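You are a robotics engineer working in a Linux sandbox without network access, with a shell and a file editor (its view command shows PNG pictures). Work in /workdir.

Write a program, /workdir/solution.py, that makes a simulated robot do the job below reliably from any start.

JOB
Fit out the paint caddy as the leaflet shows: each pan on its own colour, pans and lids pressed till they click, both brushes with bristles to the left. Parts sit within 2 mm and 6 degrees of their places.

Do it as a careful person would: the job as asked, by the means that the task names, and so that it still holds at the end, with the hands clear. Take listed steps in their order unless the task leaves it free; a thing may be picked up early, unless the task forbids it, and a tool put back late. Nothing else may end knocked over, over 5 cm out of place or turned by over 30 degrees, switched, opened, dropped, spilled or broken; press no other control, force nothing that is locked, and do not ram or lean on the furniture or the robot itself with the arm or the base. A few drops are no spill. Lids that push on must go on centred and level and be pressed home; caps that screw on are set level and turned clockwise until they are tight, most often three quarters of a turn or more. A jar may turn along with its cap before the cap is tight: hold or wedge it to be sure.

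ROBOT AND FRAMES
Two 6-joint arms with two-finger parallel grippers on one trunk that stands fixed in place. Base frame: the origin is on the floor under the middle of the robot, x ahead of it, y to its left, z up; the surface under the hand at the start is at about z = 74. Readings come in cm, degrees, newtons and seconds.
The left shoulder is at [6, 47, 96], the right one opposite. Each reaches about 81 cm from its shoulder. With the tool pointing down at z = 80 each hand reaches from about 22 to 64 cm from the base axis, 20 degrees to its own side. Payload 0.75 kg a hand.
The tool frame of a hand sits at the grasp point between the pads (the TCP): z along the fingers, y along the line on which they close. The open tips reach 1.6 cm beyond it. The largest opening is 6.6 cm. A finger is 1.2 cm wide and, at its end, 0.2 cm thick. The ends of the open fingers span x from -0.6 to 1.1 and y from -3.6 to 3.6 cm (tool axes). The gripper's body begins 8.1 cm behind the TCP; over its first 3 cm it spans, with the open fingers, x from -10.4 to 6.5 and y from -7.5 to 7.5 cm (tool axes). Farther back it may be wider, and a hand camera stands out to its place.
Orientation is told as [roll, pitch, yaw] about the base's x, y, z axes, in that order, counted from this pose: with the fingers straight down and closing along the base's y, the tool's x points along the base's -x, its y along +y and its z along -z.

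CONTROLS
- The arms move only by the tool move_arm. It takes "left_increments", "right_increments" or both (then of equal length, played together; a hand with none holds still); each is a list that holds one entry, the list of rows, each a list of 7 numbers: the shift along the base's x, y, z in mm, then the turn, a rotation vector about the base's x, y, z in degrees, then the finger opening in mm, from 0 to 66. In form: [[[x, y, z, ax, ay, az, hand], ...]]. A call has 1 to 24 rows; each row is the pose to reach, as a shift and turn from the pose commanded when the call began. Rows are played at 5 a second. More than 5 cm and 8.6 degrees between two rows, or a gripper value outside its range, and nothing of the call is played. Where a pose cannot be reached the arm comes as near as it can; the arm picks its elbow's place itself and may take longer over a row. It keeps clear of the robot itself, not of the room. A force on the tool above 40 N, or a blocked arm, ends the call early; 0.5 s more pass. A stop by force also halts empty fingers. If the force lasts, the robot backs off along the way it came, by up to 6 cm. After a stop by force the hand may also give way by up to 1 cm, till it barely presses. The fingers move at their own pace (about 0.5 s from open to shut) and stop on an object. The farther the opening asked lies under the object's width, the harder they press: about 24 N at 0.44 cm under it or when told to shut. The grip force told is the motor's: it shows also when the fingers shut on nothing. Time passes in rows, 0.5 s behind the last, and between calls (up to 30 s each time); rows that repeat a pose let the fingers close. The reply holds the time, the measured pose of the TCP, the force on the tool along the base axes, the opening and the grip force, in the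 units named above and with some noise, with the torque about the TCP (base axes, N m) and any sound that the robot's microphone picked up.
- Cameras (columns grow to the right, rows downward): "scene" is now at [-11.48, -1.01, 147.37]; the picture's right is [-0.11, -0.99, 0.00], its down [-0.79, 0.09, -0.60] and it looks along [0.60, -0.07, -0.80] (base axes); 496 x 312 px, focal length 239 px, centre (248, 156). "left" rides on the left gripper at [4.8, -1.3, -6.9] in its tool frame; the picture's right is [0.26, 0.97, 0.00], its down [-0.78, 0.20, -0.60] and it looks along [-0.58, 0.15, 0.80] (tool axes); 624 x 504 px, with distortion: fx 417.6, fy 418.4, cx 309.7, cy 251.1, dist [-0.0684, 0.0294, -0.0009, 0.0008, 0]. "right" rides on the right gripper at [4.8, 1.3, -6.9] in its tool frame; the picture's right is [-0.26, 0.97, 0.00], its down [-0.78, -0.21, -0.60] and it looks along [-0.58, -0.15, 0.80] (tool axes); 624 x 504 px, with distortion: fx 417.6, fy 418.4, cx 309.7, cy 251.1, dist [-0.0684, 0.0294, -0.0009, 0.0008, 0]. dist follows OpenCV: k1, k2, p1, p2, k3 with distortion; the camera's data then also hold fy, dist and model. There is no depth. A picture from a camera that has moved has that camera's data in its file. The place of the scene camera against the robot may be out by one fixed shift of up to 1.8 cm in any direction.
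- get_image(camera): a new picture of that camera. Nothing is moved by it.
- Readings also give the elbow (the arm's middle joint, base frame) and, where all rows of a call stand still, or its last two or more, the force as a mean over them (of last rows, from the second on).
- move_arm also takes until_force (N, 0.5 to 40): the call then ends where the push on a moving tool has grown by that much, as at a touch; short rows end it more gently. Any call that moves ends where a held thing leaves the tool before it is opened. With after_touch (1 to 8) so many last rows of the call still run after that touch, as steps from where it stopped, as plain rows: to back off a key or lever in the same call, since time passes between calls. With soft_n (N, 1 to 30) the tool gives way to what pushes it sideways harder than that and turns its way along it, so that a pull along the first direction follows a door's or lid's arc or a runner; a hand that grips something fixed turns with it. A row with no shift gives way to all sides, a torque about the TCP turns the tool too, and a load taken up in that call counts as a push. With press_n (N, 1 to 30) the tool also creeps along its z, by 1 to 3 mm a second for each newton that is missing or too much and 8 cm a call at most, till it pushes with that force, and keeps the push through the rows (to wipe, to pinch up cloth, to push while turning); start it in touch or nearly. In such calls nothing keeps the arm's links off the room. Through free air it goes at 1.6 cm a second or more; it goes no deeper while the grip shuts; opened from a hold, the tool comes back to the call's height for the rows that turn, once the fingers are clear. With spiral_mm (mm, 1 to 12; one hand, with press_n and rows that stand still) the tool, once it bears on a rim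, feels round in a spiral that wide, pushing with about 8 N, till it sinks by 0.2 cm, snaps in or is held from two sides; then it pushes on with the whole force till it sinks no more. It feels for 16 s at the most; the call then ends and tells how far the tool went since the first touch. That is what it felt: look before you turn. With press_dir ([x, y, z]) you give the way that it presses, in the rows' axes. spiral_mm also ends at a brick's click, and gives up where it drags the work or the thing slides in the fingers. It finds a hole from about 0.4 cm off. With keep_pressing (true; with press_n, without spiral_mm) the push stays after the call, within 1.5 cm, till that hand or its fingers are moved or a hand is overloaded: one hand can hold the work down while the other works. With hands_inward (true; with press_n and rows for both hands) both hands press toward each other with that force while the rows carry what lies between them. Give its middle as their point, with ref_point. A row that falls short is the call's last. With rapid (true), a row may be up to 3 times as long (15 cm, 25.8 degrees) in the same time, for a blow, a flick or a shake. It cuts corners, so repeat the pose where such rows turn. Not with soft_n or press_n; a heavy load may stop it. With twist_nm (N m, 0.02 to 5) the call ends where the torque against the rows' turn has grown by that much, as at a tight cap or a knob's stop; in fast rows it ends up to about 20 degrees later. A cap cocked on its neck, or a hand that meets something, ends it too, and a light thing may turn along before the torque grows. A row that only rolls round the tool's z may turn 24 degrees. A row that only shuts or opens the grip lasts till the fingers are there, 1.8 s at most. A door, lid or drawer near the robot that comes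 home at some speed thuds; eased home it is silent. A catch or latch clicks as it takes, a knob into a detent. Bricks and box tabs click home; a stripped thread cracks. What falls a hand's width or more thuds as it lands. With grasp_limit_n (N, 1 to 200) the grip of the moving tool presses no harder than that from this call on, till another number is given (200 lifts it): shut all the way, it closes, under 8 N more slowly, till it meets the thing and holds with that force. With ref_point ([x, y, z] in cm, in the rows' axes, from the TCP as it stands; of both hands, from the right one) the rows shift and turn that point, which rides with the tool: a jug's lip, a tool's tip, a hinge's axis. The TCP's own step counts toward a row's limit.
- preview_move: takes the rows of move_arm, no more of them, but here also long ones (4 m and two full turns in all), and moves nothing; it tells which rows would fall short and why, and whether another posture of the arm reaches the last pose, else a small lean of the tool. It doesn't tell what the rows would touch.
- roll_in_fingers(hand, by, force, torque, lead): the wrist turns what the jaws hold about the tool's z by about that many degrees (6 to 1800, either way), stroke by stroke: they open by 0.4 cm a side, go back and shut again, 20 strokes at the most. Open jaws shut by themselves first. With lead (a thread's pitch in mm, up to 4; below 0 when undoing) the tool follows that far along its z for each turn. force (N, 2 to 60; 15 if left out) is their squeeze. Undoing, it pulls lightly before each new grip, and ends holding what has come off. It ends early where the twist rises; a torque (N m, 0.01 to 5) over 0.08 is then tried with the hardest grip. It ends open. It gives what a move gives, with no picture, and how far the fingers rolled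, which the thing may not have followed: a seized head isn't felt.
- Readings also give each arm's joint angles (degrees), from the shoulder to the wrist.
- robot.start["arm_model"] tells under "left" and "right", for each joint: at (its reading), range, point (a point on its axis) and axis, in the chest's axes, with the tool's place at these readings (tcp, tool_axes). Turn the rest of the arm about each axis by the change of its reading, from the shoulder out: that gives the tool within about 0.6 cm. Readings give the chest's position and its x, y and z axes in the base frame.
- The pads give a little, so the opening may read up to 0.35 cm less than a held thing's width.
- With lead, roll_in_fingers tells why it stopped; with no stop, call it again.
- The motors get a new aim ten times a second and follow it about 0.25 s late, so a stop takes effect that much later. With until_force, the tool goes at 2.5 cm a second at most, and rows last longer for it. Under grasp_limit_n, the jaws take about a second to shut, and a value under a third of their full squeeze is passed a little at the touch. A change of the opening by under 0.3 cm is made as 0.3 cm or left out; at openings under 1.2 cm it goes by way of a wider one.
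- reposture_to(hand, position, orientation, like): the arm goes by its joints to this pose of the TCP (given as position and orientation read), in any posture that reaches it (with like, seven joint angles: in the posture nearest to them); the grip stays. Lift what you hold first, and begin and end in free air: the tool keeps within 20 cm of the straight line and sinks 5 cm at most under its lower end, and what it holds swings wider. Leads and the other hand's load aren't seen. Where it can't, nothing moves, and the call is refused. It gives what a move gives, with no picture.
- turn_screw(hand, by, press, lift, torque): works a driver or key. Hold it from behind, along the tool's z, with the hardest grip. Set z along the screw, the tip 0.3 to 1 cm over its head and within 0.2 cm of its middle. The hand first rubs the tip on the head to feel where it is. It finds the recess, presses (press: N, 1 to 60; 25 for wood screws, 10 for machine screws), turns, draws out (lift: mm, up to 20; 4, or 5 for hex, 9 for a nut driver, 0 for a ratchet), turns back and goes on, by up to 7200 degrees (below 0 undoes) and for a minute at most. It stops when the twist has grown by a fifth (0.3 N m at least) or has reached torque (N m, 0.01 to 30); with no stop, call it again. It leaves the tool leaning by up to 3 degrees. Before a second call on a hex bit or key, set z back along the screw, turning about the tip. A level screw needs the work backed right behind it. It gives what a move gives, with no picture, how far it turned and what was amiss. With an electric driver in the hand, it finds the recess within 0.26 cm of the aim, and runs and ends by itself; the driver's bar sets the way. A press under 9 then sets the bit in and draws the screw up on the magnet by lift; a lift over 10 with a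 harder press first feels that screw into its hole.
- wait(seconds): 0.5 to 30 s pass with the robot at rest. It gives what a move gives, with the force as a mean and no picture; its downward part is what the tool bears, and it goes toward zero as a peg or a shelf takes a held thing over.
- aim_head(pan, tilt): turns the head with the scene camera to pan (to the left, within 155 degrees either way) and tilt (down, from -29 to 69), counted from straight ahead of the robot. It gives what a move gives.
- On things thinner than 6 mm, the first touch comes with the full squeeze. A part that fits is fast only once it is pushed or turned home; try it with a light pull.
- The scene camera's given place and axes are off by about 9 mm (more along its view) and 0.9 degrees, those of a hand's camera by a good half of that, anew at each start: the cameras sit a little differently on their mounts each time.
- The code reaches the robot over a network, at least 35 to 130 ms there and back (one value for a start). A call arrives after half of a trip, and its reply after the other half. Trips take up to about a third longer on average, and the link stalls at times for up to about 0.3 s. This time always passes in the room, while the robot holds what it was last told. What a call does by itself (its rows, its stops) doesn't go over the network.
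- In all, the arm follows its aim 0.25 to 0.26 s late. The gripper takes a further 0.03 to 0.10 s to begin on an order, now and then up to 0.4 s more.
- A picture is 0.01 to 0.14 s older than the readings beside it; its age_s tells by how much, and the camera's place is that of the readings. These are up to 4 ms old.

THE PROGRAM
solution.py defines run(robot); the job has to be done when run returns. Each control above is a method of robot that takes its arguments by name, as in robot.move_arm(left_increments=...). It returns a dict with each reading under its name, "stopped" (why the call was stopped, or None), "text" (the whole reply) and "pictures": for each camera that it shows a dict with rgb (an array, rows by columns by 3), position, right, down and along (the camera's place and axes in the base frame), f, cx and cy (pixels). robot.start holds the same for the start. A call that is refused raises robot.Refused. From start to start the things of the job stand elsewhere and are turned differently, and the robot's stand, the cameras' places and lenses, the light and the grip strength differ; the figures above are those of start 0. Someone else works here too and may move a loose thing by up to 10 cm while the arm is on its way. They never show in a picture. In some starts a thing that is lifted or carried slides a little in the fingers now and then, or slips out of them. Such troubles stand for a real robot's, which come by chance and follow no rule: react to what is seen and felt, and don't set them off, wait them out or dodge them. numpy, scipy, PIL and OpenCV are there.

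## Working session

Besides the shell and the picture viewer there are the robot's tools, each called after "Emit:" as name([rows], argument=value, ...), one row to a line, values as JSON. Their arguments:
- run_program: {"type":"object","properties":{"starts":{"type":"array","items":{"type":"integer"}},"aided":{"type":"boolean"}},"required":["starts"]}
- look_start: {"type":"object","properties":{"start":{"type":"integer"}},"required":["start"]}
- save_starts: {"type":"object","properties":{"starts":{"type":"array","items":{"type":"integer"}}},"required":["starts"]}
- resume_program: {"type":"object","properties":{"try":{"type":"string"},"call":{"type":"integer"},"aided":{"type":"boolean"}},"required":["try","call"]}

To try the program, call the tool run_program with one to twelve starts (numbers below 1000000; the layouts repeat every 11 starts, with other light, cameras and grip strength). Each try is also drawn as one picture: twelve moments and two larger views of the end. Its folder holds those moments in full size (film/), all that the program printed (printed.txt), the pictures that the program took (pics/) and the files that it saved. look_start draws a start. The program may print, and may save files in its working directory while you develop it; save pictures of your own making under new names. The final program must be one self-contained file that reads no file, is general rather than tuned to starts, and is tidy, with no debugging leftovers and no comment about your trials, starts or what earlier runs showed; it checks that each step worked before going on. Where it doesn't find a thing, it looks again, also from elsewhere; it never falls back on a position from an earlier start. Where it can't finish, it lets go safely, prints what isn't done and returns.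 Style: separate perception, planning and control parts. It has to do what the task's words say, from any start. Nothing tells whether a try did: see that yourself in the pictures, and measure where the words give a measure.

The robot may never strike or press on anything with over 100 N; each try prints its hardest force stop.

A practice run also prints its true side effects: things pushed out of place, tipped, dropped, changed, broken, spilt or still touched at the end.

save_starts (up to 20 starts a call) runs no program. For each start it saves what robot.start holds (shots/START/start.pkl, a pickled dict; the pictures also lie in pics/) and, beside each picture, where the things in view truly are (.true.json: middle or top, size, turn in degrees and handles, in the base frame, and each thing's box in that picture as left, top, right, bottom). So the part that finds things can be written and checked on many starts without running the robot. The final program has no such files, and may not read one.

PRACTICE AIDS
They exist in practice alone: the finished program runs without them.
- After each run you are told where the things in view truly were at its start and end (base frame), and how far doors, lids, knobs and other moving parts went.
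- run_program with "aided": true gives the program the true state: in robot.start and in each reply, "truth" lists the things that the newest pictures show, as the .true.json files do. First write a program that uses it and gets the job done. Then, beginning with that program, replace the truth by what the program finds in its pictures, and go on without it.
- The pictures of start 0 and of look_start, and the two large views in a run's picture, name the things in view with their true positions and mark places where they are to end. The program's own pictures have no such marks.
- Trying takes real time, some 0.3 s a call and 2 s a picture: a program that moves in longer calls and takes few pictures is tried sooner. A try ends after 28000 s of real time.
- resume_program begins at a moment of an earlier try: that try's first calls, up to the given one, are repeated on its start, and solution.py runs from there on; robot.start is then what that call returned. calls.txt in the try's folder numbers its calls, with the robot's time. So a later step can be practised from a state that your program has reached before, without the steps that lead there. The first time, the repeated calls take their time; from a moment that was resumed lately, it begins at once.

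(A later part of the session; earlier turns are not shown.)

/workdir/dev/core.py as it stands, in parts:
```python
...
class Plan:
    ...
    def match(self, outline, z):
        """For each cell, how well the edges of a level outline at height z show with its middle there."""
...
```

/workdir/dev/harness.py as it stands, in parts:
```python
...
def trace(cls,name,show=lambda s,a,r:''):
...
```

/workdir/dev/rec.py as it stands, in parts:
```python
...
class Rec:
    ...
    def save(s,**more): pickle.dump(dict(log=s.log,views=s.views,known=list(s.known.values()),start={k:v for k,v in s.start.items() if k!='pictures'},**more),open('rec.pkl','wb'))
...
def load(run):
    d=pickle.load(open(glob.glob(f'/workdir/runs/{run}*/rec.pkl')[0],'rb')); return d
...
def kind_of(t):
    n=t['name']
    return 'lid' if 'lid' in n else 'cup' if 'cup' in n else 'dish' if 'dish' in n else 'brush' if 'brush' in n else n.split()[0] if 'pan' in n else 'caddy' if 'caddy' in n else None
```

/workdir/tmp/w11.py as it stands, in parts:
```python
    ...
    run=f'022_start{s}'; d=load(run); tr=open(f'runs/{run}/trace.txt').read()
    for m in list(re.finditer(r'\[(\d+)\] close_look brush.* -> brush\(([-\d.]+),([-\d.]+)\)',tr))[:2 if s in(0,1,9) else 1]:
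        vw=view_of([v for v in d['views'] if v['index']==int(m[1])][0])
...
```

View /workdir/tmp/a.png

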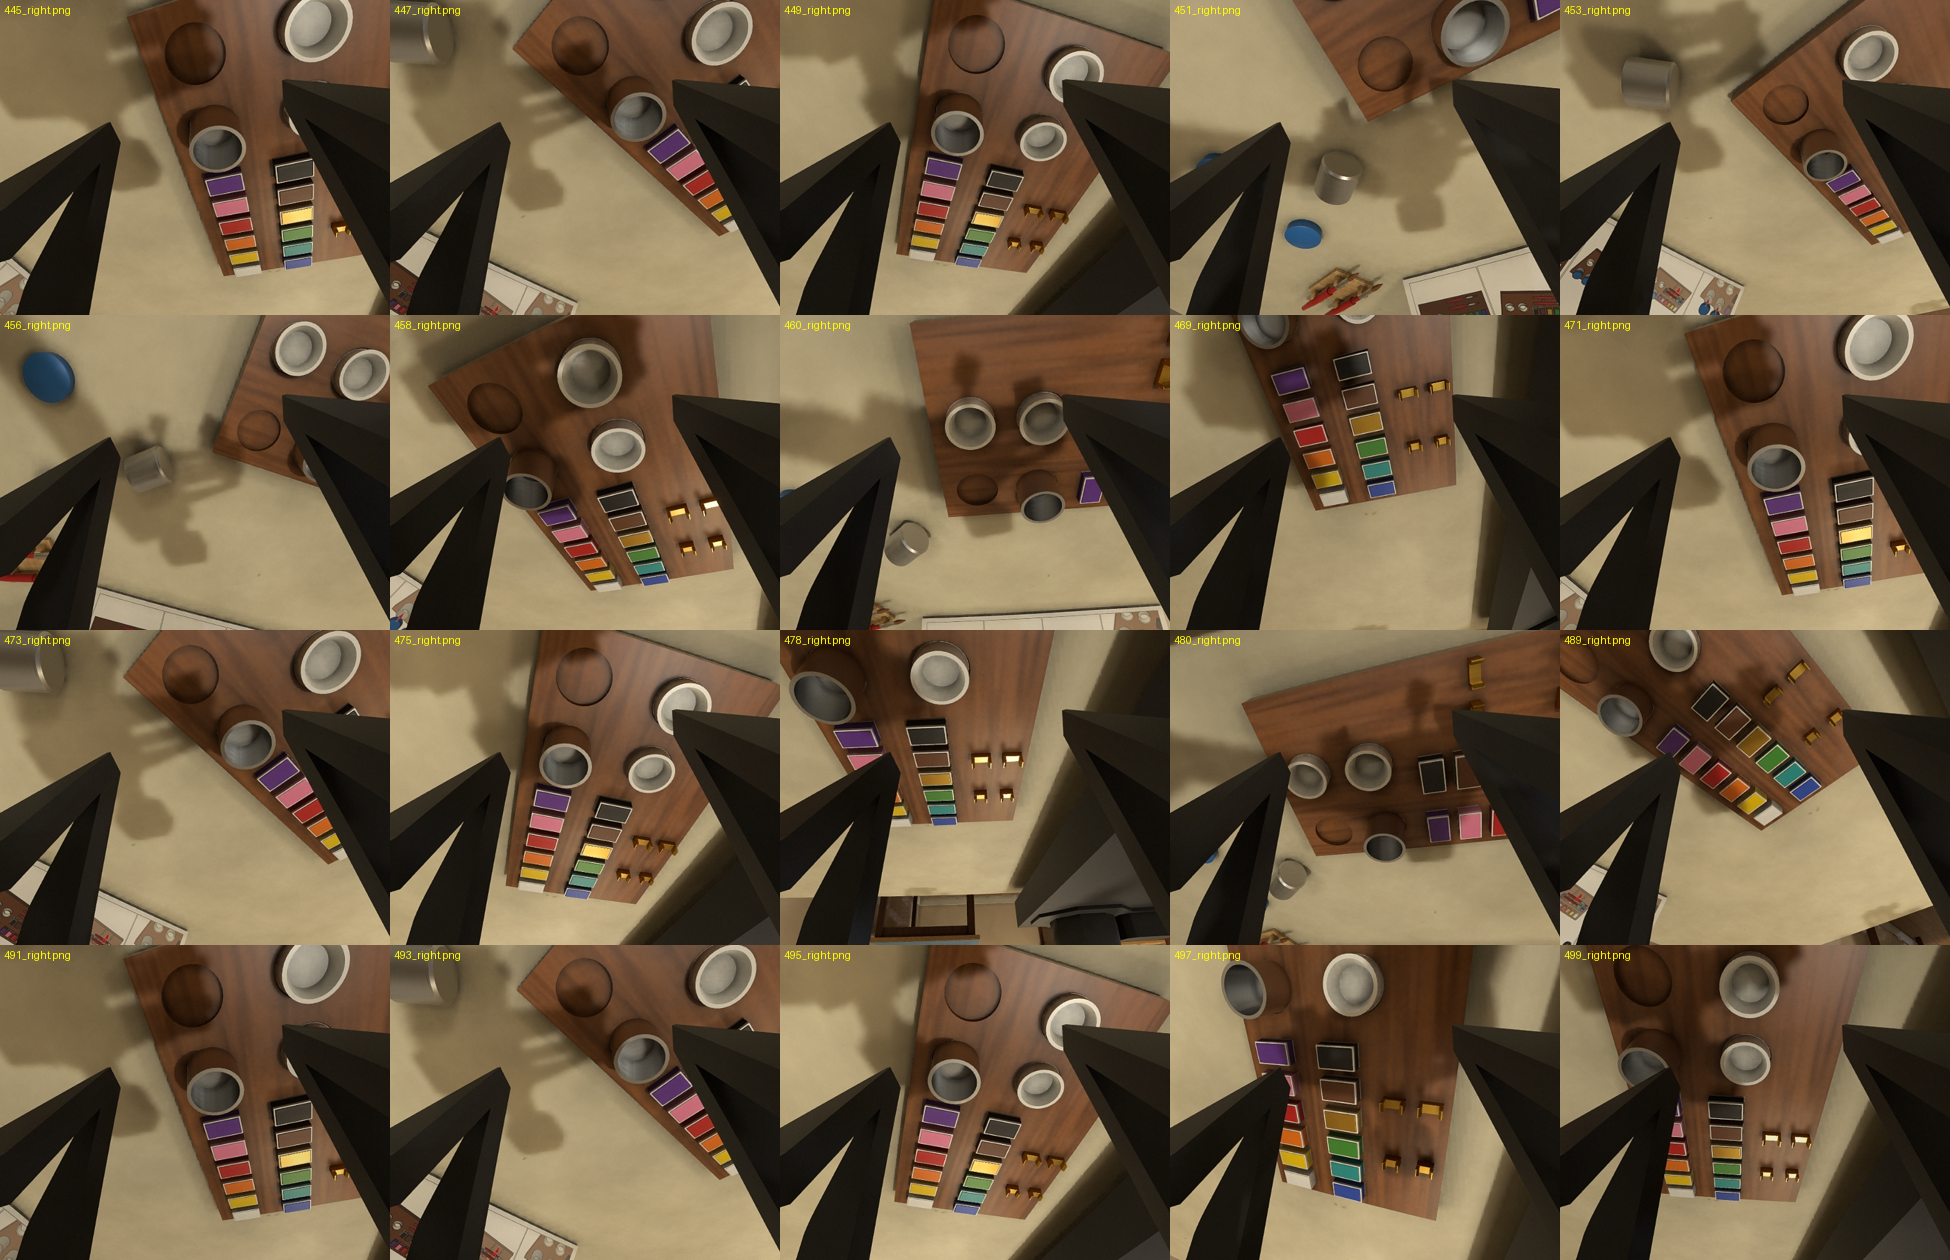

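```bash
cd /workdir && grep -H "left the tool" runs/0{29,3[0-5]}_*/printed.txt | cut -c1-140; python3 - <<'E'
from PIL import Image, ImageDraw
import glob,os,json
fs=sorted(glob.glob('runs/035_start111/pics/*_right.png'))
fs=[f for f in fs if 370<=int(os.path.basename(f)[:3])<=445]
print([os.path.basename(f)[:3] for f in fs])
print(open(fs[0][:-3]+'json').read())
fs=fs[-20:]
W,H=390,315
im=Image.new('RGB',(W*5,H*4))
for k,f in enumerate(fs):
    t=Image.open(f).convert('RGB').resize((W,H)); ImageDraw.Draw(t).text((4,4),os.path.basename(f),fill=(255,255,0)); im.paste(t,(k%5*W,k//5*H))
im.save('tmp/a.png')
E
awk '$2>600 && $2<685' runs/035_start111/calls.txt | tr '\n' ';'
```

```text
runs/029_start65/printed.txt:Trying again: the right arm was stopped in row 4 (right hand): the held thing left the tool; the commanded pose
runs/030_start65/printed.txt:Trying again: the right arm was stopped in row 19 (right hand): the held thing left the tool; the commanded pos
runs/031_start74/printed.txt:Trying again: the left arm was stopped in row 15 (left hand): the held thing left the tool; the commanded pose 
runs/031_start76/printed.txt:Trying again: the right arm was stopped in row 12 (right hand): the held thing left the tool; the commanded pos
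runs/032_start81/printed.txt:Trying again: the left arm was stopped in row 6 (left hand): the held thing left the tool; the commanded pose i
runs/033_start92/printed.txt:Trying again: the left arm was stopped in row 5 (left hand): the held thing left the tool; the commanded pose i
runs/033_start98/printed.txt:Trying again: the right arm was stopped in row 6 (right hand): the held thing left the tool; the commanded pose
runs/035_start103/printed.txt:Trying again: the left arm was stopped in row 7 (left hand): the held thing left the tool; the commanded pose 
runs/035_start109/printed.txt:Trying again: the right arm was stopped in row 20 (right hand): the held thing left the tool; the commanded po
runs/035_start111/printed.txt:Trying again: the right arm was stopped in row 14 (right hand): the held thing left the tool; the commanded po
runs/035_start114/printed.txt:Trying again: the left arm was stopped in row 18 (left hand): the held thing left the tool; the commanded pose
['370', '374', '376', '382', '387', '392', '394', '399', '405', '409', '411', '414', '416', '418', '420', '434', '443', '445']
{"position": [31.41, -8.29, 84.43], "right": [-0.9819, 0.1837, -0.0471], "down": [0.1232, 0.807, 0.5775], "along": [0.1441, 0.5612, -0.815], "f": 417.6, "cx": 309.7, "cy": 251.1, "fy": 418.4, "dist": [-0.0684, 0.0294, -0.0009, 0.0008, 0], "model": "radial", "age_s": 0.021}
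348 603.1 s move_arm;349 603.1 s get_image;350 605.1 s move_arm;351 607.0 s move_arm;352 608.0 s move_arm;353 612.0 s move_arm;354 612.1 s get_image;355 613.8 s move_arm;356 614.7 s move_arm;357 615.7 s move_arm;358 618.9 s move_arm;359 621.0 s move_arm;360 621.1 s get_image;361 622.2 s move_arm;362 624.0 s move_arm;363 625.3 s move_arm;364 625.4 s get_image;365 628.9 s move_arm;366 629.0 s get_image;367 630.9 s move_arm;368 630.9 s get_image;369 635.0 s move_arm;370 635.0 s get_image;371 639.2 s move_arm;372 639.2 s get_image;373 641.7 s move_arm;374 641.8 s get_image;375 644.5 s move_arm;376 646.0 s move_arm;377 648.0 s move_arm;378 649.0 s move_arm;379 649.9 s move_arm;380 650.9 s move_arm;381 655.1 s move_arm;382 656.9 s move_arm;383 657.9 s move_arm;384 659.4 s move_arm;385 660.8 s move_arm;386 664.2 s move_arm;387 664.3 s get_image;388 666.1 s move_arm;389 668.1 s move_arm;390 669.0 s move_arm;391 672.9 s move_arm;392 673.9 s move_arm;393 675.7 s move_arm;394 677.0 s move_arm;395 679.0 s move_arm;396 679.1 s get_image;397 681.7 s move_arm;398 681.8 s get_image;399 684.8 s move_arm;400 684.8 s get_image;
```

View /workdir/tmp/a.png

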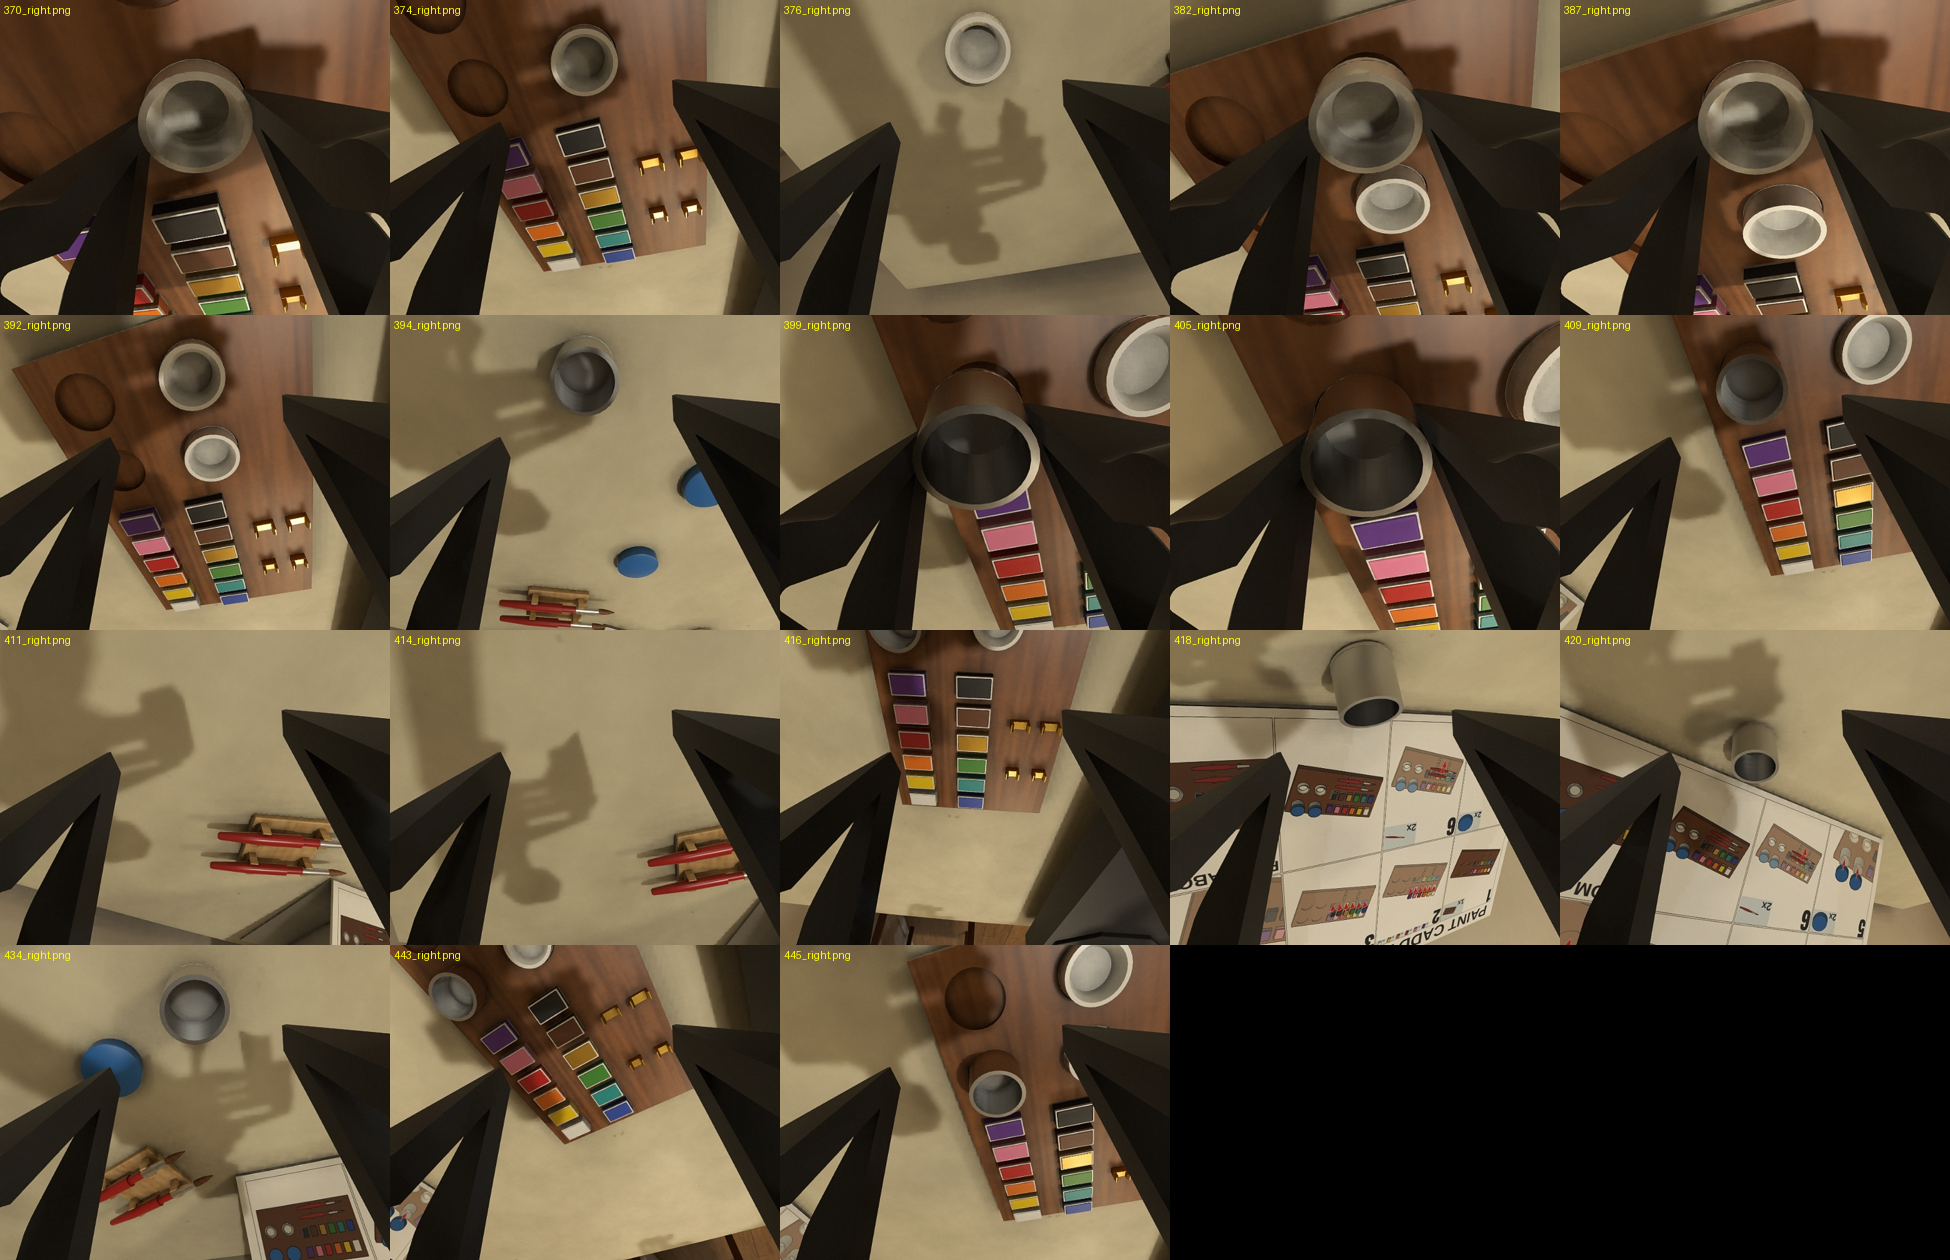

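```bash
cd /workdir; ls -lt dev | head -40; ls runs | sed 's/_start.*//' | uniq -c | tr '\n' ' '; cat dev/driver_full.py; cat src/g_views.py
```

```text
total 196
-rw-r--r-- 1 agent agent 114598 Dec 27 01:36 core.py
drwxr-xr-x 2 agent agent   4096 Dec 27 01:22 __pycache__
-rw-r--r-- 1 agent agent   2432 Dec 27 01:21 driver_far.py
-rw-r--r-- 1 agent agent    843 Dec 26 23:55 driver_gain.py
-rw-r--r-- 1 agent agent    122 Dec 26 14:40 driver_chaos.py
-rw-r--r-- 1 agent agent   1524 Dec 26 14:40 chaos.py
-rw-r--r-- 1 agent agent   5662 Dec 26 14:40 harness.py
-rwxr-xr-x 1 agent agent    538 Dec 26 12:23 brief.sh
-rw-r--r-- 1 agent agent   2378 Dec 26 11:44 rec.py
-rw-r--r-- 1 agent agent    124 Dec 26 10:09 driver_full.py
-rw-r--r-- 1 agent agent    336 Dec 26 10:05 ed.py
-rw-r--r-- 1 agent agent    558 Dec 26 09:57 driver_parts.py
-rw-r--r-- 1 agent agent   2870 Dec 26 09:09 plantest.py
-rw-r--r-- 1 agent agent   2971 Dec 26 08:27 det.py
-rw-r--r-- 1 agent agent    559 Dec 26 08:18 layouts.py
-rw-r--r-- 1 agent agent   3211 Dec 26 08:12 shapecal.py
-rw-r--r-- 1 agent agent   1320 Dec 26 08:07 xp.py
-rw-r--r-- 1 agent agent   5682 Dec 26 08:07 lib.py
-rw-r--r-- 1 agent agent   1312 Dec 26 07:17 dbg.py
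-rw-r--r-- 1 agent agent   1273 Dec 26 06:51 vis.py
      1 002       1 003       1 004       1 005       1 006       1 008       1 009       1 010       1 011       1 012       1 013       1 014       1 015       1 016       3 017      11 018       2 019       2 020       3 021       5 022       1 023      11 024       2 025       1 026      11 027       4 028      11 029       4 030      12 031      12 032      12 033       6 034      12 035 # Notes (paint caddy)
import sys; sys.path.insert(0,'/workdir/dev')
from harness import *
def run(robot):
    drive(robot,lambda job: job.work())
# ======================================================================================
# Planning: where to look from
# ======================================================================================

VIEW_Z = 84.0
OPEN_HAND = hand_points(WIDE_OPEN)
BETWEEN_TIPS = np.array([0.4, 0.0, 1.6])
WORK_AREA = np.array([(18.0, -62.0), (77.0, 64.0)])


def bearing_from(arm, point):
    return np.degrees(np.arctan2(*(np.asarray(point)[:2] - arm.chain.shoulder[:2])[::-1]))


def parking_pose(arm):
    return hand_pose(arm.chain.shoulder + (25, 0.1 * arm.chain.shoulder[1], 4), 0)


def view_pose(arm, target, distance, swing=0.0, lean=(0, 0)):
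    """The tool's pose for seeing the target between the fingertips.

    Swing turns the tool from the way out from its shoulder; lean tips the fingers to the left and outward.
    """
    bearing = bearing_from(arm, target)
    tool = hand_pose((0, 0, 0), bearing + swing, turn([0, 0, bearing]) @ [lean[0], -lean[1], 0])
    eye = arm.mount[:3, 3]
    return shifted(tool, target - carry(tool, eye + distance * unit(BETWEEN_TIPS - eye)))


def in_free_air(arm, world, tool):
    """Whether the hand keeps above the things, off the robot's platform and short of the leaflet."""
    return (tool[2, 3] >= VIEW_Z and 23 <= tool[0, 3] <= 62 and arm.reaches(tool)
            and world.off_fixtures(carry(tool, OPEN_HAND)).min() > 3)


def inspection_pose(arm, world, target, distance, rng):
    """A pose that shows the target from about this far, or from farther if it must; a new one each time."""
    for loosening in np.linspace(0, 1, 150):
        tool = view_pose(arm, target, distance + 25 * loosening ** 2, rng.uniform(-60, 60), (0, rng.uniform(-12, 8 + 25 * loosening)))
        if in_free_air(arm, world, tool):
            return tool
    return None


def calibration_poses(arm, world, count, rng):
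    """Poses that show the caddy from postures as unlike each other as may be."""
    poses, features = [], []
    for _ in range(500):
        target = carry(world.caddy, (rng.uniform(-11, 3), rng.uniform(-1, 5), 0))
        tool = view_pose(arm, target, rng.uniform(17, 36), rng.uniform(-125, 125), (rng.uniform(-18, 18), rng.uniform(-12, 32)))
        if len(poses) < 60 and tool[2, 3] < 100 and in_free_air(arm, world, tool):
            poses.append(tool)
            features.append(arm.chain.posture(tool) / [40, 30, 30, 14, 16, 45])
    if not poses:
        return []
    features = np.array(features)
    chosen = [int(np.abs(features[:, ROLL]).argmin())]
    while len(chosen) < min(count, len(poses)):
        chosen.append(int(np.linalg.norm(features[:, None] - features[chosen], axis=2).min(1).argmax()))
    return [poses[k] for k in sorted(chosen, key=lambda k: features[k, ROLL])]


def well_seen(view, points):
    """Which points of the table a view shows, with room round them, from near and steeply enough."""
    sight = view.eye - points
    distance = np.linalg.norm(sight, axis=1)
    seen = (distance < 56) & (sight[:, 2] > 0.62 * distance)
    for offset in heading(np.arange(4) * 90.0) * 2.5:
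        seen &= view.shows(view.project(points + offset))
    return seen


def survey_poses(arm, world, sample_view, points, rng):
    """A few poses whose pictures together show the points, as far as the arm can show them."""
    poses, cover = [], []
    for _ in range(700):
        target = points[rng.integers(len(points))]
        tool = view_pose(arm, target, rng.uniform(38, 48), rng.normal(0, 50), (0, rng.uniform(-20, 15)))
        if len(poses) < 200 and in_free_air(arm, world, tool):
            poses.append(tool)
            cover.append(well_seen(sample_view.seen_from(tool @ arm.mount), points))
    chosen, unseen = [], np.ones(len(points), bool)
    while poses:
        gains = (np.array(cover) & unseen).sum(1)
        if gains.max() < max(1, 0.006 * len(points)):
            break
        chosen.append(poses[gains.argmax()])
        unseen &= ~cover[gains.argmax()]
    return shortest_tour(arm, chosen)


def shortest_tour(arm, poses):
    left, tour, angles = [(arm.chain.posture(tool), tool) for tool in poses], [], arm.angles
    while left:
        angles, tool = left.pop(int(np.argmin([np.abs((other - angles) * [2, 2, 1, 1, 1, 1]).max() for other, _ in left])))
        tour.append(tool)
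    return tour


def table_points(low, high, spacing=3.0):
    xs, ys = np.meshgrid(np.arange(low[0], high[0] + 0.1, spacing), np.arange(low[1], high[1] + 0.1, spacing))
    return np.c_[xs.ravel(), ys.ravel(), np.full(xs.size, TABLE_Z + 1)]
```

```bash
cd /workdir && cat dev/harness.py dev/chaos.py dev/driver_chaos.py dev/brief.sh dev/rec.py dev/driver_far.py; cat dev/dbg.py; ls tmp | tr '\n' ' '; nproc
```

```text
"""dev only: run a Job with tracing and checkpoints"""
from rec import *
import traceback
def truths(kind):
    return [t for t in (Rec.now.last.get('truth') or []) if kind_of(t)==kind]
def log(*a): 
    with open('trace.txt','a') as f: print(f'[{Rec.now.n}]',*a,file=f)
def checkpoint(job,name):
    r=job.robot; job.robot=None
    for h in job.hands.values(): h.arm.robot=None; h.arm._reply=h.arm.reply; h.arm.reply={k:v for k,v in h.arm.reply.items() if k!='pictures'}
    try: pickle.dump((r.n,job),open(f'ck_{name}.pkl','wb'))
    finally:
        job.robot=r
        for h in job.hands.values(): h.arm.robot=r; h.arm.reply=h.arm.__dict__.pop('_reply')
    log('CHECKPOINT',name,r.n)
def restore(robot,run,name):
    n,job=pickle.load(open(f'/workdir/runs/{run}/ck_{name}.pkl','rb')); r=Rec(robot,n); job.robot=r
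    for h in job.hands.values(): h.arm.robot=r; h.arm.__dict__.pop('_reply',None)
    same=lambda q: next(p for p in PLACES if p.kind==q.kind and np.allclose(p.pose[:2,3],q.pose[:2,3],atol=.5))
    r.job=job; job.__dict__.setdefault('last_left',{}); job.world.filled=[same(q) for q in job.world.filled]; job.begun={same(q) for q in job.begun}; job.clicked={same(q) for q in job.clicked}
    return r,job
LAST={}
def keep(name):
    f=getattr(core,name)
    def g(*a,**k): LAST[name]=r=f(*a,**k); return r
    setattr(core,name,g)
for _n in ('fit_held','track_caddy','best_fit','calibrate','brush_shift'): keep(_n)
def trace(cls,name,show=lambda s,a,r:''):
    f=getattr(cls,name)
    def g(s,*a,**k):
        old=Rec.now.tag; Rec.now.tag=name if name not in('watch',) else old
        try: r=f(s,*a,**k)
        except Trouble as e: log(name,'TROUBLE',e); raise
        finally: Rec.now.tag=old
        log(name,show(s,a,r)); return r
    setattr(cls,name,g)
P=lambda p: p and f'{p.kind}({p.place[0]:.1f},{p.place[1]:.1f}) s{p.share:.2f} d{p.distance:.0f}'
CD=lambda c: f'({c[0,3]:.2f},{c[1,3]:.2f},{c[2,3]:.2f},{yaw_of(c):.1f})'
def tc(): return [(t['centre'][:2],t['yaw']) for t in truths('caddy')]
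trace(Job,'survey',lambda s,a,r:f'{a[0]} {len(s.world.parts)} parts; off {[(k,s.surplus(k)) for k in {p.kind for p in PLACES} if s.surplus(k)]}')
trace(Job,'inspect',lambda s,a,r:f'{np.round(a[0][:2])} -> {[P(p) for p in r if np.linalg.norm(p.place-a[0])<4]}')
trace(Job,'close_look',lambda s,a,r:f'{P(a[1])} -> {PP(r) if a[1].perched else P(r)}')
trace(Hand,'take',lambda s,a,r:f'{a[1]} w{s.width} lean {tilt_of(a[0].tool@np.diag([1,-1,-1,1])):.0f} skew {a[0].skew} off {s.held[:3,3]-a[0].held[:3,3]}')
PP=lambda p: p and f'{p.kind} {p.place} tilt {tilt_of(p.pose):.0f} yaw {yaw_of(p.pose):.0f} s{p.share:.2f} perched {p.perched}'
trace(Job,'seek_fallen',lambda s,a,r:f'{a[0]} {a[1]} -> {PP(r)} T{[(t["centre"],t["foot_top_z"][0],t["tilt"]) for t in truths(a[0])]}')
trace(Job,'refind_caddy',lambda s,a,r:f'{CD(s.world.caddy)} truth {tc()}')
trace(Hand,'set_down',lambda s,a,r:P(r))
trace(Hand,'sight',lambda s,a,r:f'{CD(s.world.caddy)} truth {tc()}')
trace(Hand,'drag',lambda s,a,r:f'{s.arm.side} got {CD(s.world.caddy)}')
def _watch(s,a,r):
    o=f'caddy {CD(s.world.caddy)} s{LAST["track_caddy"].share:.2f} n{LAST["track_caddy"].count}'
    if s.kind and s.kind!='brush': o+=f' held {s.held[:3,3]} {turn_of(s.held[:3,:3]@TOOL_DOWN).round(1)} s{LAST["fit_held"].share:.2f}'
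    if s.kind and getattr(s,'place',None): o+=f' rel {gap(np.eye(4),inverse(s.mouth(s.place))@s.arm.pose@s.held)}'
    if s.kind: o+=f' T{[(t["foot_top_z"][0],t["tilt"]) for t in truths(s.kind) if np.linalg.norm(t["centre"]-s.arm.pose[:3,3])<4]}'
    return o
trace(Hand,'watch',_watch)
_play=Arm.play
def play(s,c):
    try: _play(s,c)
    finally:
        e=[x for x in extra(s.reply) if 'picture' not in x and 'stops so far' not in x]
        if e or s.reply['stopped']: log('   TEXT',s.reply['stopped'],e)
Arm.play=play
trace(Hand,'press',lambda s,a,r:f'{a[1]} {r} F{s.arm.reply[s.arm.side+"_wrist_force"]} rel {gap(np.eye(4),inverse(s.world.caddy@a[0].pose)@s.arm.pose@s.held)}')
trace(Hand,'enter',lambda s,a,r:f'{s.kind} {a[1]} {r} sunk {s.sunk(a[0]):.2f}')

_put_in=Hand.put_in
def put_in(s,place):
    s.place=place; job=Rec.now.job; checkpoint(job,f'held{PLACES.index(place)}'); return _put_in(s,place)
Hand.put_in=put_in
def rel_truth(place):
    c=truths('caddy')
    if not c: return None
    C=flat_pose(*c[0]['centre'][:2],CADDY_Z,c[0]['yaw']+90*0)
    return [(t['centre'],t['foot_top_z'],t['tilt'],t['yaw']) for t in truths(place.kind) if np.linalg.norm((np.array(t['centre'])-carry(Rec.now.job.world.caddy,place.pose[:3,3]))[:2])<2.5]
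trace(Hand,'find_in',lambda s,a,r:f'{a[0].kind} sits={sits(a[0],r)} {None if r is None else gap(np.eye(4),r)} s{LAST["best_fit"].share:.2f} T{rel_truth(a[0])} {tc()}')
trace(Hand,'tamp',lambda s,a,r:f'{a[0].kind} {r}')
trace(Hand,'true_up',lambda s,a,r:f'rel {gap(np.eye(4),inverse(s.world.caddy@a[0].pose)@s.arm.pose@s.held)}')
trace(Job,'fill',lambda s,a,r:f'{a[0].kind} {r}')
trace(Job,'gather_sights',lambda s,a,r:f'{a[0]} n{len(a[2])} cost {r.cost:.0f} split {r.split} {CD(r.last)} truth {tc()} {r.offsets.ravel()}')
_complete=Job.complete
def complete(s,place):
    try: return _complete(s,place)
    finally: checkpoint(s,f'done{PLACES.index(place)}')
Job.complete=complete
_home=Job.bring_caddy_home
def home(s):
    checkpoint(s,'stock'); _home(s); checkpoint(s,'home')
Job.bring_caddy_home=home
def drive(robot,action,restored=None):
    if restored: robot,job=restore(robot,*restored)
    else: robot=Rec(robot); job=robot.job=Job(robot)
    try:
        action(job)
        job.leave()
    except Exception: log(traceback.format_exc()); print('CRASH',traceback.format_exc())
    finally: robot.save()
"""dev only: opens the fingers at random moments of a carry, to practise the recovery"""
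from harness import *
RNG=np.random.default_rng()
CH=dict(pan=.45,other=.65,late=.5,count={},most=2)
_travel=Hand.travel
def travel(s,goal,opening=None):
    if s.kind and Rec.now.tag!='free_hand' and CH['count'].get(s.kind,0)<CH['most']*(1 if s.kind in COLOURS else 2) and RNG.random()<CH['pan' if s.kind in COLOURS else 'other']:
        arm=s.arm; points=np.r_[hand_points(arm.opening),carry(s.held,hull_of(s.kind))]
        path=arm.path_through(route(arm,s.world,goal,points)); n=len(path)
        if n>5:
            k=int(RNG.integers(int(n*.55) if RNG.random()<CH['late'] else 2,n))
            CH['count'][s.kind]=CH['count'].get(s.kind,0)+1
            sent=[]; arm.play=lambda c: sent.extend(c)
            try: arm.follow((path+path[-1:]*3)[:k+3])
            finally: del arm.play
            if len(sent)>20: arm.play(np.array(sent[:-8])); sent=sent[-8:]
            origin=arm.chain.forward(arm.command); steps=[gap(origin,arm.chain.forward(c)) for c in sent]
            rows=[[float(v) for v in (*st[:3]*10,*st[3:],10*(min(s.width+.8,6.6) if i>=len(steps)-3 else arm.opening))] for i,st in enumerate(steps)]
            arm.take_reading(arm.robot.move_arm(**{arm.side+'_increments':[rows]})); arm.command=sent[-1]
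            arm.set_opening(arm.opening)
            log('CHAOS',s.kind,k,n,arm.pose[:3,3])
            raise Trouble('chaos')
    return _travel(s,goal,opening)
Hand.travel=travel
trace(Job,'free_hand')
import sys; sys.path.insert(0,'/workdir/dev')
from chaos import *
def run(robot):
    drive(robot,lambda job: job.work())
#!/bin/bash
# usage: brief.sh RUN
cd /workdir
for d in runs/$1*/; do echo -n "$(basename $d): "; grep -E "\] (press|enter|tamp|set_down|drag|find_in|true_up) " $d/trace.txt | awk '{ if($3=="TROUBLE") printf "[!%s]",$2; else if($2=="press") printf "%s", ($4=="True"?"C":"p"); else if($2=="enter") printf "%s ", ($(NF-2)=="True"?"":"x"); else if($2=="tamp") printf "T%s ",($4=="True"?"":"x"); else if($2=="set_down") printf "s "; else if($2=="drag") printf "D "; else if($2=="find_in") printf "%s ",($4=="sits=True"?".":"?") }'; echo; done
"""dev only: logging robot wrapper, view store, checkpoints"""
import sys,time,pickle,json,glob,os; sys.path.insert(0,'/workdir/dev')
import core
from core import *
cv2.setNumThreads(1)
np.set_printoptions(precision=2,suppress=True,linewidth=220)
def extra(o): return [x for x in o['text'].split('\n') if x and not x.startswith(('t:','left_','right_','chest','head','left joints','right joints'))]
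class Rec:
    now=None
    def __init__(s,robot,first=0): s.r=robot; s.start=robot.start; s.Refused=robot.Refused; s.log=[]; s.views=[]; s.n=first; s.tag=''; s.known={}; s.last=robot.start; Rec.now=s; s.note(robot.start)
    def note(s,o):
        if 'truth' in o: s.truth=o['truth']
        for t in o.get('truth',[]): s.known[(t['name'],round(t['centre'][0]),round(t['centre'][1]))]=t
    def __getattr__(s,n):
        if n.startswith('__') or n=='truth': raise AttributeError(n)
        def f(**kw):
            t=time.time(); o=getattr(s.r,n)(**kw); s.n+=1; s.note(o); s.last=o
            s.log.append((s.n,n,kw,{k:v for k,v in o.items() if k!='pictures'},time.time()-t)); 
            if n=='get_image': s.pic=o['pictures'][kw['camera']]
            return o
        return f
    def save(s,**more): pickle.dump(dict(log=s.log,views=s.views,known=list(s.known.values()),start={k:v for k,v in s.start.items() if k!='pictures'},**more),open('rec.pkl','wb'))
_look=Arm.look
def look(self):
    v=_look(self); r=Rec.now
    if r:
        v.index=r.n
        r.views.append(dict(index=r.n,tag=r.tag,side=self.side,pose=v.pose,tool=v.tool,width=self.width,white=self.white,read_angles=self.read_angles,margin=self.finger_margin,truth=r.last.get('truth'),
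            pic={k:x for k,x in r.pic.items() if k!='rgb'},jpg=cv2.imencode('.png',r.pic['rgb'])[1]))
    return v
Arm.look=look
def load(run):
    d=pickle.load(open(glob.glob(f'/workdir/runs/{run}*/rec.pkl')[0],'rb')); return d
def view_of(d):
    v=View(dict(d['pic'],rgb=cv2.imdecode(d['jpg'],1)),d['white']); v.__dict__.update({k:d[k] for k in('index','tag','side','pose','tool','width','read_angles','truth')})
    for hull in finger_hulls(v.width): v.blank(carry(v.tool,hull),d['margin'])
    return v
def kind_of(t):
    n=t['name']
    return 'lid' if 'lid' in n else 'cup' if 'cup' in n else 'dish' if 'dish' in n else 'brush' if 'brush' in n else n.split()[0] if 'pan' in n else 'caddy' if 'caddy' in n else None
import sys; sys.path.insert(0,'/workdir/dev')
from harness import *
def act(job):
    job.orient(); job.take_stock(); w=job.world
    rng=np.random.default_rng(int(abs(w.caddy[0,3])*1000))
    _sg=core.standing_grips
    far=[p for p in w.parts if p.kind!='brush' and min(np.linalg.norm((p.place-a.chain.shoulder)[:2]) for a in job.arms)>58]
    far.sort(key=lambda p:(p.place[1]<0,min(np.linalg.norm((p.place-a.chain.shoulder)[:2]) for a in job.arms)))
    for old in far:
        part=min((p for p in w.parts if p.kind==old.kind),key=lambda p:np.linalg.norm(p.place-old.place))
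        for _ in range(12):
            pitch,short=FAR_LEANS[rng.integers(5)]; skew=0 if part.kind in ROUND else rng.choice([8,21,29,37,45])
            want=(pitch/20)**2+skew/8+3*short+100
            core.standing_grips=lambda a,p,f: [g for g in _sg(a,p,f) if abs(g.cost-want)<1e-6]
            try:
                done=job.move_aside(part,caddy_way(w.caddy))
            except Trouble as e:
                print(part.kind,pitch,short,skew,'TROUBLE',e); job.free_hand(); job.inspect(part.place,22); print('    T',[(t['centre'],t['tilt'],t['yaw']) for t in truths(part.kind)],part.place); break
            if done:
                new=w.parts[-1]; hand=job.hands[job.busy]; job.inspect(new.place,22)
                print(part.kind,part.place[:2],'lean',pitch,short,'skew',skew,'w',hand.grip.width,hand.width,'->',new.place[:2],[(t['centre'],t['tilt']) for t in truths(part.kind) if np.linalg.norm(t['centre']-new.place)<6])
                break
    core.standing_grips=_sg
    _p=core.pinches
    for k in rng.permutation(3):
        width=(2.7,1.7,3.4)[k]
        for least in (25,15,-1):
            core.pinches=lambda f:[p for p in _p(f) if round(p.width,1)==width and tilt_of(p.tool@np.diag([1,-1,-1,1]))>least]
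            d=best_drag(job.arms,w)
            if d: break
        if not d: print('no pinch',width); continue
        for _ in range(6):
            before=w.caddy; goal=([before]+caddy_way(before))[SHORT_DRAG-1]
            try: job.step_caddy()
            except Trouble as e: print('TROUBLE',width,e); job.refind_caddy(); break
            if w.caddy is not before: break
        print('pinch',width,d[0].side,'lean',round(tilt_of(d[1].tool@np.diag([1,-1,-1,1]))),CD(before),'aim',CD(goal),'got',CD(w.caddy))
    core.pinches=_p
    job.bring_caddy_home(); print('home',CD(w.caddy))
def run(robot):
    drive(robot,act)
from core import *
import pickle
np.set_printoptions(precision=2,suppress=True,linewidth=220)
def draw(view,shape,T,k=1.5,crop=None,col=(0,255,0),im=None):
    if im is None:
        im=np.clip(view.rgb,0,255).astype(np.uint8).copy(); im[view.clear==0]=im[view.clear==0]//2+np.uint8([0,0,50])
        im=cv2.resize(im,None,fx=k,fy=k,interpolation=cv2.INTER_CUBIC)[:,:,::-1].copy()
    if shape is not None:
        e=shape(carry(inverse(T),view.eye)).moved(T)
        if len(e.points):
            px,n=edge_lines(view,e); off,ok=find_edges(view,e,px,n,2); sh=view.shows(px)
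            for p,o,f,s in zip(px,off,ok,sh):
                if np.abs(p).max()<5000: cv2.circle(im,tuple((((p+.5)*k-.5)*16).round().astype(int)),16,(255,255,0) if not s else col if f and abs(o)<1.2 else (0,0,255),-1,cv2.LINE_AA,4)
    return im
def sheet(ims,cols,name='tmp/a.png'):
    ims=list(ims)
    h=max(i.shape[0] for i in ims); w=max(i.shape[1] for i in ims)
    ims=[cv2.copyMakeBorder(i,0,h-i.shape[0],0,w-i.shape[1],0) for i in ims]
    while len(ims)%cols: ims.append(ims[0]*0)
    cv2.imwrite('/workdir/'+name,np.vstack([np.hstack(ims[i:i+cols]) for i in range(0,len(ims),cols)]))
def toolpose(o,side): return pose(o[side+'_position'],Rotation.from_euler('xyz',o[side+'_orientation'],degrees=True).as_matrix()@TOOL_DOWN)
a.png an1.py an10.py an11.py an12.py an13.py an14.py an15.py an16.py an17.py an18.py an19.py an2.py an20.py an21.py an22.py an3.py an4.py an5.py an6.py an7.py an8.py an9.py b.png c_008_start9_left.pkl c_008_start9_right.pkl c_009_start9_left.pkl cad.py calib.pkl calib.py clipviews.pkl cols.npy e1.py e2.py e3.py e4.py e5.py ends.py g1.py g2.py g3.py g4.py g5.py id.npz lay.py leaf.py m0.png m1.png meas.py mock.py mock1.txt mont.py o1.txt o2.txt poses9.pkl r1.py reach.py rows.pkl s_008_start9_left.pkl s_008_start9_right.pkl s_009_start9_left.pkl seq.py solution_026.py solution_029.py solution_033.py solution_035.py src_024 src_027 src_028 src_033 src_035 t.py t1.py t10.py t2.py t3.py t4.py t5.py t6.py t7.py t8.py t9.py tickets u1.py u10.py u11.py u12.py u13.py u14.py u15.py u2.py u3.py u4.py u5.py u6.py u7.py u8.py u9.py unused.py v1.py v2.py v3.py v4.py v5.py w1.py w10.py w11.py w2.py w3.py w4.py w5.py w6.py w7.py w8.py w9.py world13.pkl world15.pkl world16.pkl world17.pkl world18.pkl world19.pkl world20.pkl world21.pkl world22.pkl world23.pkl world25.pkl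 2
```

```bash
cd /workdir && for r in 021 022 023 024 025 026 027 028; do for d in runs/${r}_*; do n=$(grep -c -i "chaos\|drop" $d/printed.txt); [ $n -gt 0 ] && echo "$d $n $(grep -i 'chaos\|drop\|Not done\|fitted' $d/printed.txt | cut -c1-110 | tr '\n' '|' | cut -c1-600)"; done; done; python3 -c "
import json;print(json.dumps(json.load(open('shots/0/pics/000_scene.true.json'))[:3]))" 2>/dev/null | cut -c1-900; ls shots | head -3; python3 - <<'E'
import pickle,glob
s=pickle.load(open(glob.glob('/workdir/shots/*/start.pkl')[0],'rb'))
print(s['arm_model']['right']['range'])
E
```

```text
runs/028_start0 19 Trying again: chaos|Trying again: chaos|Trying again: chaos|Trying again: chaos|Trying again: chaos|Trying again: chaos|Trying again: chaos|Trying again: chaos|Trying again: chaos|Trying again: chaos|Trying again: chaos|Trying again: chaos|Trying again: chaos|Trying again: chaos|Trying again: chaos|Trying again: chaos|Trying again: chaos|Trying again: chaos|Trying again: chaos|Not done: yellow, black, lid, brush, brush|
runs/028_start1 16 Trying again: chaos|Trying again: chaos|Trying again: chaos|Trying again: chaos|Trying again: chaos|Trying again: chaos|Trying again: chaos|Trying again: chaos|Trying again: chaos|Trying again: chaos|Trying again: chaos|Trying again: chaos|Trying again: chaos|Trying again: chaos|Trying again: chaos|Trying again: chaos|Not done: white, orange, pink, cup, lid, brush, brush|
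runs/028_start2 18 Trying again: chaos|Trying again: chaos|Trying again: chaos|Trying again: chaos|Trying again: chaos|Trying again: chaos|Trying again: chaos|Trying again: chaos|Trying again: chaos|Trying again: chaos|Trying again: chaos|Trying again: chaos|Trying again: chaos|Trying again: chaos|Trying again: chaos|Trying again: chaos|Trying again: chaos|Trying again: chaos|
runs/028_start5 18 Trying again: chaos|Trying again: chaos|Trying again: chaos|Trying again: chaos|Trying again: chaos|Trying again: chaos|Trying again: chaos|Trying again: chaos|Trying again: chaos|Trying again: chaos|Trying again: chaos|Trying again: chaos|Trying again: chaos|Trying again: chaos|Trying again: chaos|Trying again: chaos|Trying again: chaos|Trying again: chaos|Not done: red, pink, purple, cup, cup, lid, lid, brush|
0
1
10
[[-175.0, 175.0], [-104.0, 70.0], [0.0, 0.0], [2.0, 178.0], [-175.0, 175.0], [-105.0, 126.0], [-175.0, 175.0]]
```

```bash
cd /workdir && python3 - <<'E'
import sys; sys.path.insert(0,'dev')
from rec import *
import re,collections
for run in sorted(glob.glob('runs/02[78]_*')):
    if not os.path.exists(run+'/trace.txt'): continue
    tr=open(run+'/trace.txt').read().split('\n')
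    ch=[(int(re.match(r'\[(\d+)\]',l)[1]),l.split()[2],l) for l in tr if 'CHAOS' in l]
    if not ch: continue
    d=pickle.load(open(run+'/rec.pkl','rb'))
    print(run,len(ch))
    for n,kind,l in ch:
        p=np.array(re.findall(r'[-\d.]+',l[l.rindex('['):]),float)
        seen=None
        for v in d['views']:
            if v['index']>n and v['truth']:
                c=[t for t in v['truth'] if kind_of(t)==kind]
                c=[t for t in c if np.linalg.norm(np.array(t['centre'])[:2]-p[:2])<14]
                if c: seen=sorted(c,key=lambda t:np.linalg.norm(np.array(t['centre'])[:2]-p[:2]))[0]; break
        print('  ',n,kind,p,seen and (seen['centre'],seen['foot_top_z'],seen['tilt']))
print(seen)
E
```

```text
runs/028_start0 19
   81 green [45.19 23.64 82.07] ([41.0, 20.2, 74.8], [74.0, 75.5], 0)
   111 green [31.92 23.03 82.18] ([33.2, 21.4, 74.8], [74.0, 75.5], 0)
   137 red [48.19 22.39 81.88] ([47.4, 20.1, 74.8], [74.0, 75.5], 0)
   183 yellow [40.01 11.86 81.13] ([37.7, 19.0, 75.0], [74.0, 76.0], 90)
   550 red [42.67 10.53 82.44] ([46.3, 18.5, 74.8], [74.0, 75.5], 0)
   620 blue [50.85 22.56 77.33] ([63.4, 23.6, 74.8], [74.0, 75.5], 0)
   639 blue [56.   22.63 81.71] ([62.3, 24.0, 74.8], [74.0, 75.5], 0)
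   712 gold [50.6  21.2  80.69] None
   726 gold [33.45  6.63 82.23] None
   788 black [33.08  0.62 82.29] None
   951 dish [ 45.38 -28.42  82.25] ([47.9, -33.4, 74.9], [74.0, 75.8], 0)
   994 dish [31.24 -9.41 79.74] ([31.6, -11.3, 76.7], [75.8, 77.6], 0)
   1034 cup [ 41.17 -13.86  82.89] ([48.1, -24.9, 75.8], [74.0, 77.6], 0)
   1057 cup [38.9  -3.91 80.37] ([39.2, -6.6, 77.6], [75.8, 79.4], 0)
   1111 lid [ 36.27 -12.11  83.17] None
   1146 lid [38.65 -9.38 82.13] None
   1166 lid [38.68 -9.41 82.33] None
   1186 lid [38.39 -9.32 82.24] None
   1381 brush [28.87  8.13 80.29] ([31.1, 6.3, 76.4], [75.6, 77.2], 90)
runs/028_start1 17
   76 purple [33.05 25.36 78.4 ] ([33.0, 24.0, 74.8], [74.0, 75.5], 0)
   115 white [38.82 15.41 79.77] ([38.5, 24.2, 75.1], [73.9, 76.4], 38)
   295 orange [45.83 15.27 82.1 ] ([48.7, 19.0, 74.8], [74.0, 75.5], 0)
   315 orange [39.2   9.53 79.48] ([40.2, 6.5, 76.6], [75.8, 77.3], 180)
   622 red [43.35  9.35 82.04] ([44.8, 13.0, 74.8], [74.0, 75.5], 0)
   652 red [46.6  13.58 82.43] ([48.8, 16.9, 74.8], [74.0, 75.5], 0)
   839 pink [40.74  4.85 82.63] ([47.1, 16.8, 74.8], [74.0, 75.5], 0)
   868 pink [47.36 16.19 80.57] ([46.7, 14.0, 74.8], [74.0, 75.5], 180)
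   1326 dish [32.54 -4.42 79.52] ([33.4, -6.9, 76.7], [75.8, 77.6], 0)
   1356 dish [32.88 -3.91 82.53] ([33.0, -5.6, 76.7], [75.8, 77.6], 0)
   1376 dish [32.65 -3.88 79.79] ([32.5, -4.6, 76.5], [75.1, 77.8], 8)
   1391 dish [32.69 -4.08 79.81] ([32.4, -4.7, 76.5], [75.1, 77.9], 10)
   1445 cup [39.93 -3.51 80.2 ] ([40.0, -3.9, 77.1], [75.3, 78.9], 0)
   1462 cup [ 59.67 -11.16  83.38] ([65.6, -6.3, 75.8], [74.0, 77.6], 0)
   1479 cup [ 50.28 -21.16  83.66] ([48.7, -21.0, 76.0], [73.2, 78.8], 90)
   1738 lid [40.25 -4.7  83.27] None
   1786 brush [28.72  7.41 83.89] ([35.5, -0.9, 77.1], [75.3, 78.9], 98)Traceback (most recent call last):
  File "<stdin>", line 9, in <module>
FileNotFoundError: [Errno 2] No such file or directory: 'runs/028_start2/rec.pkl'
```

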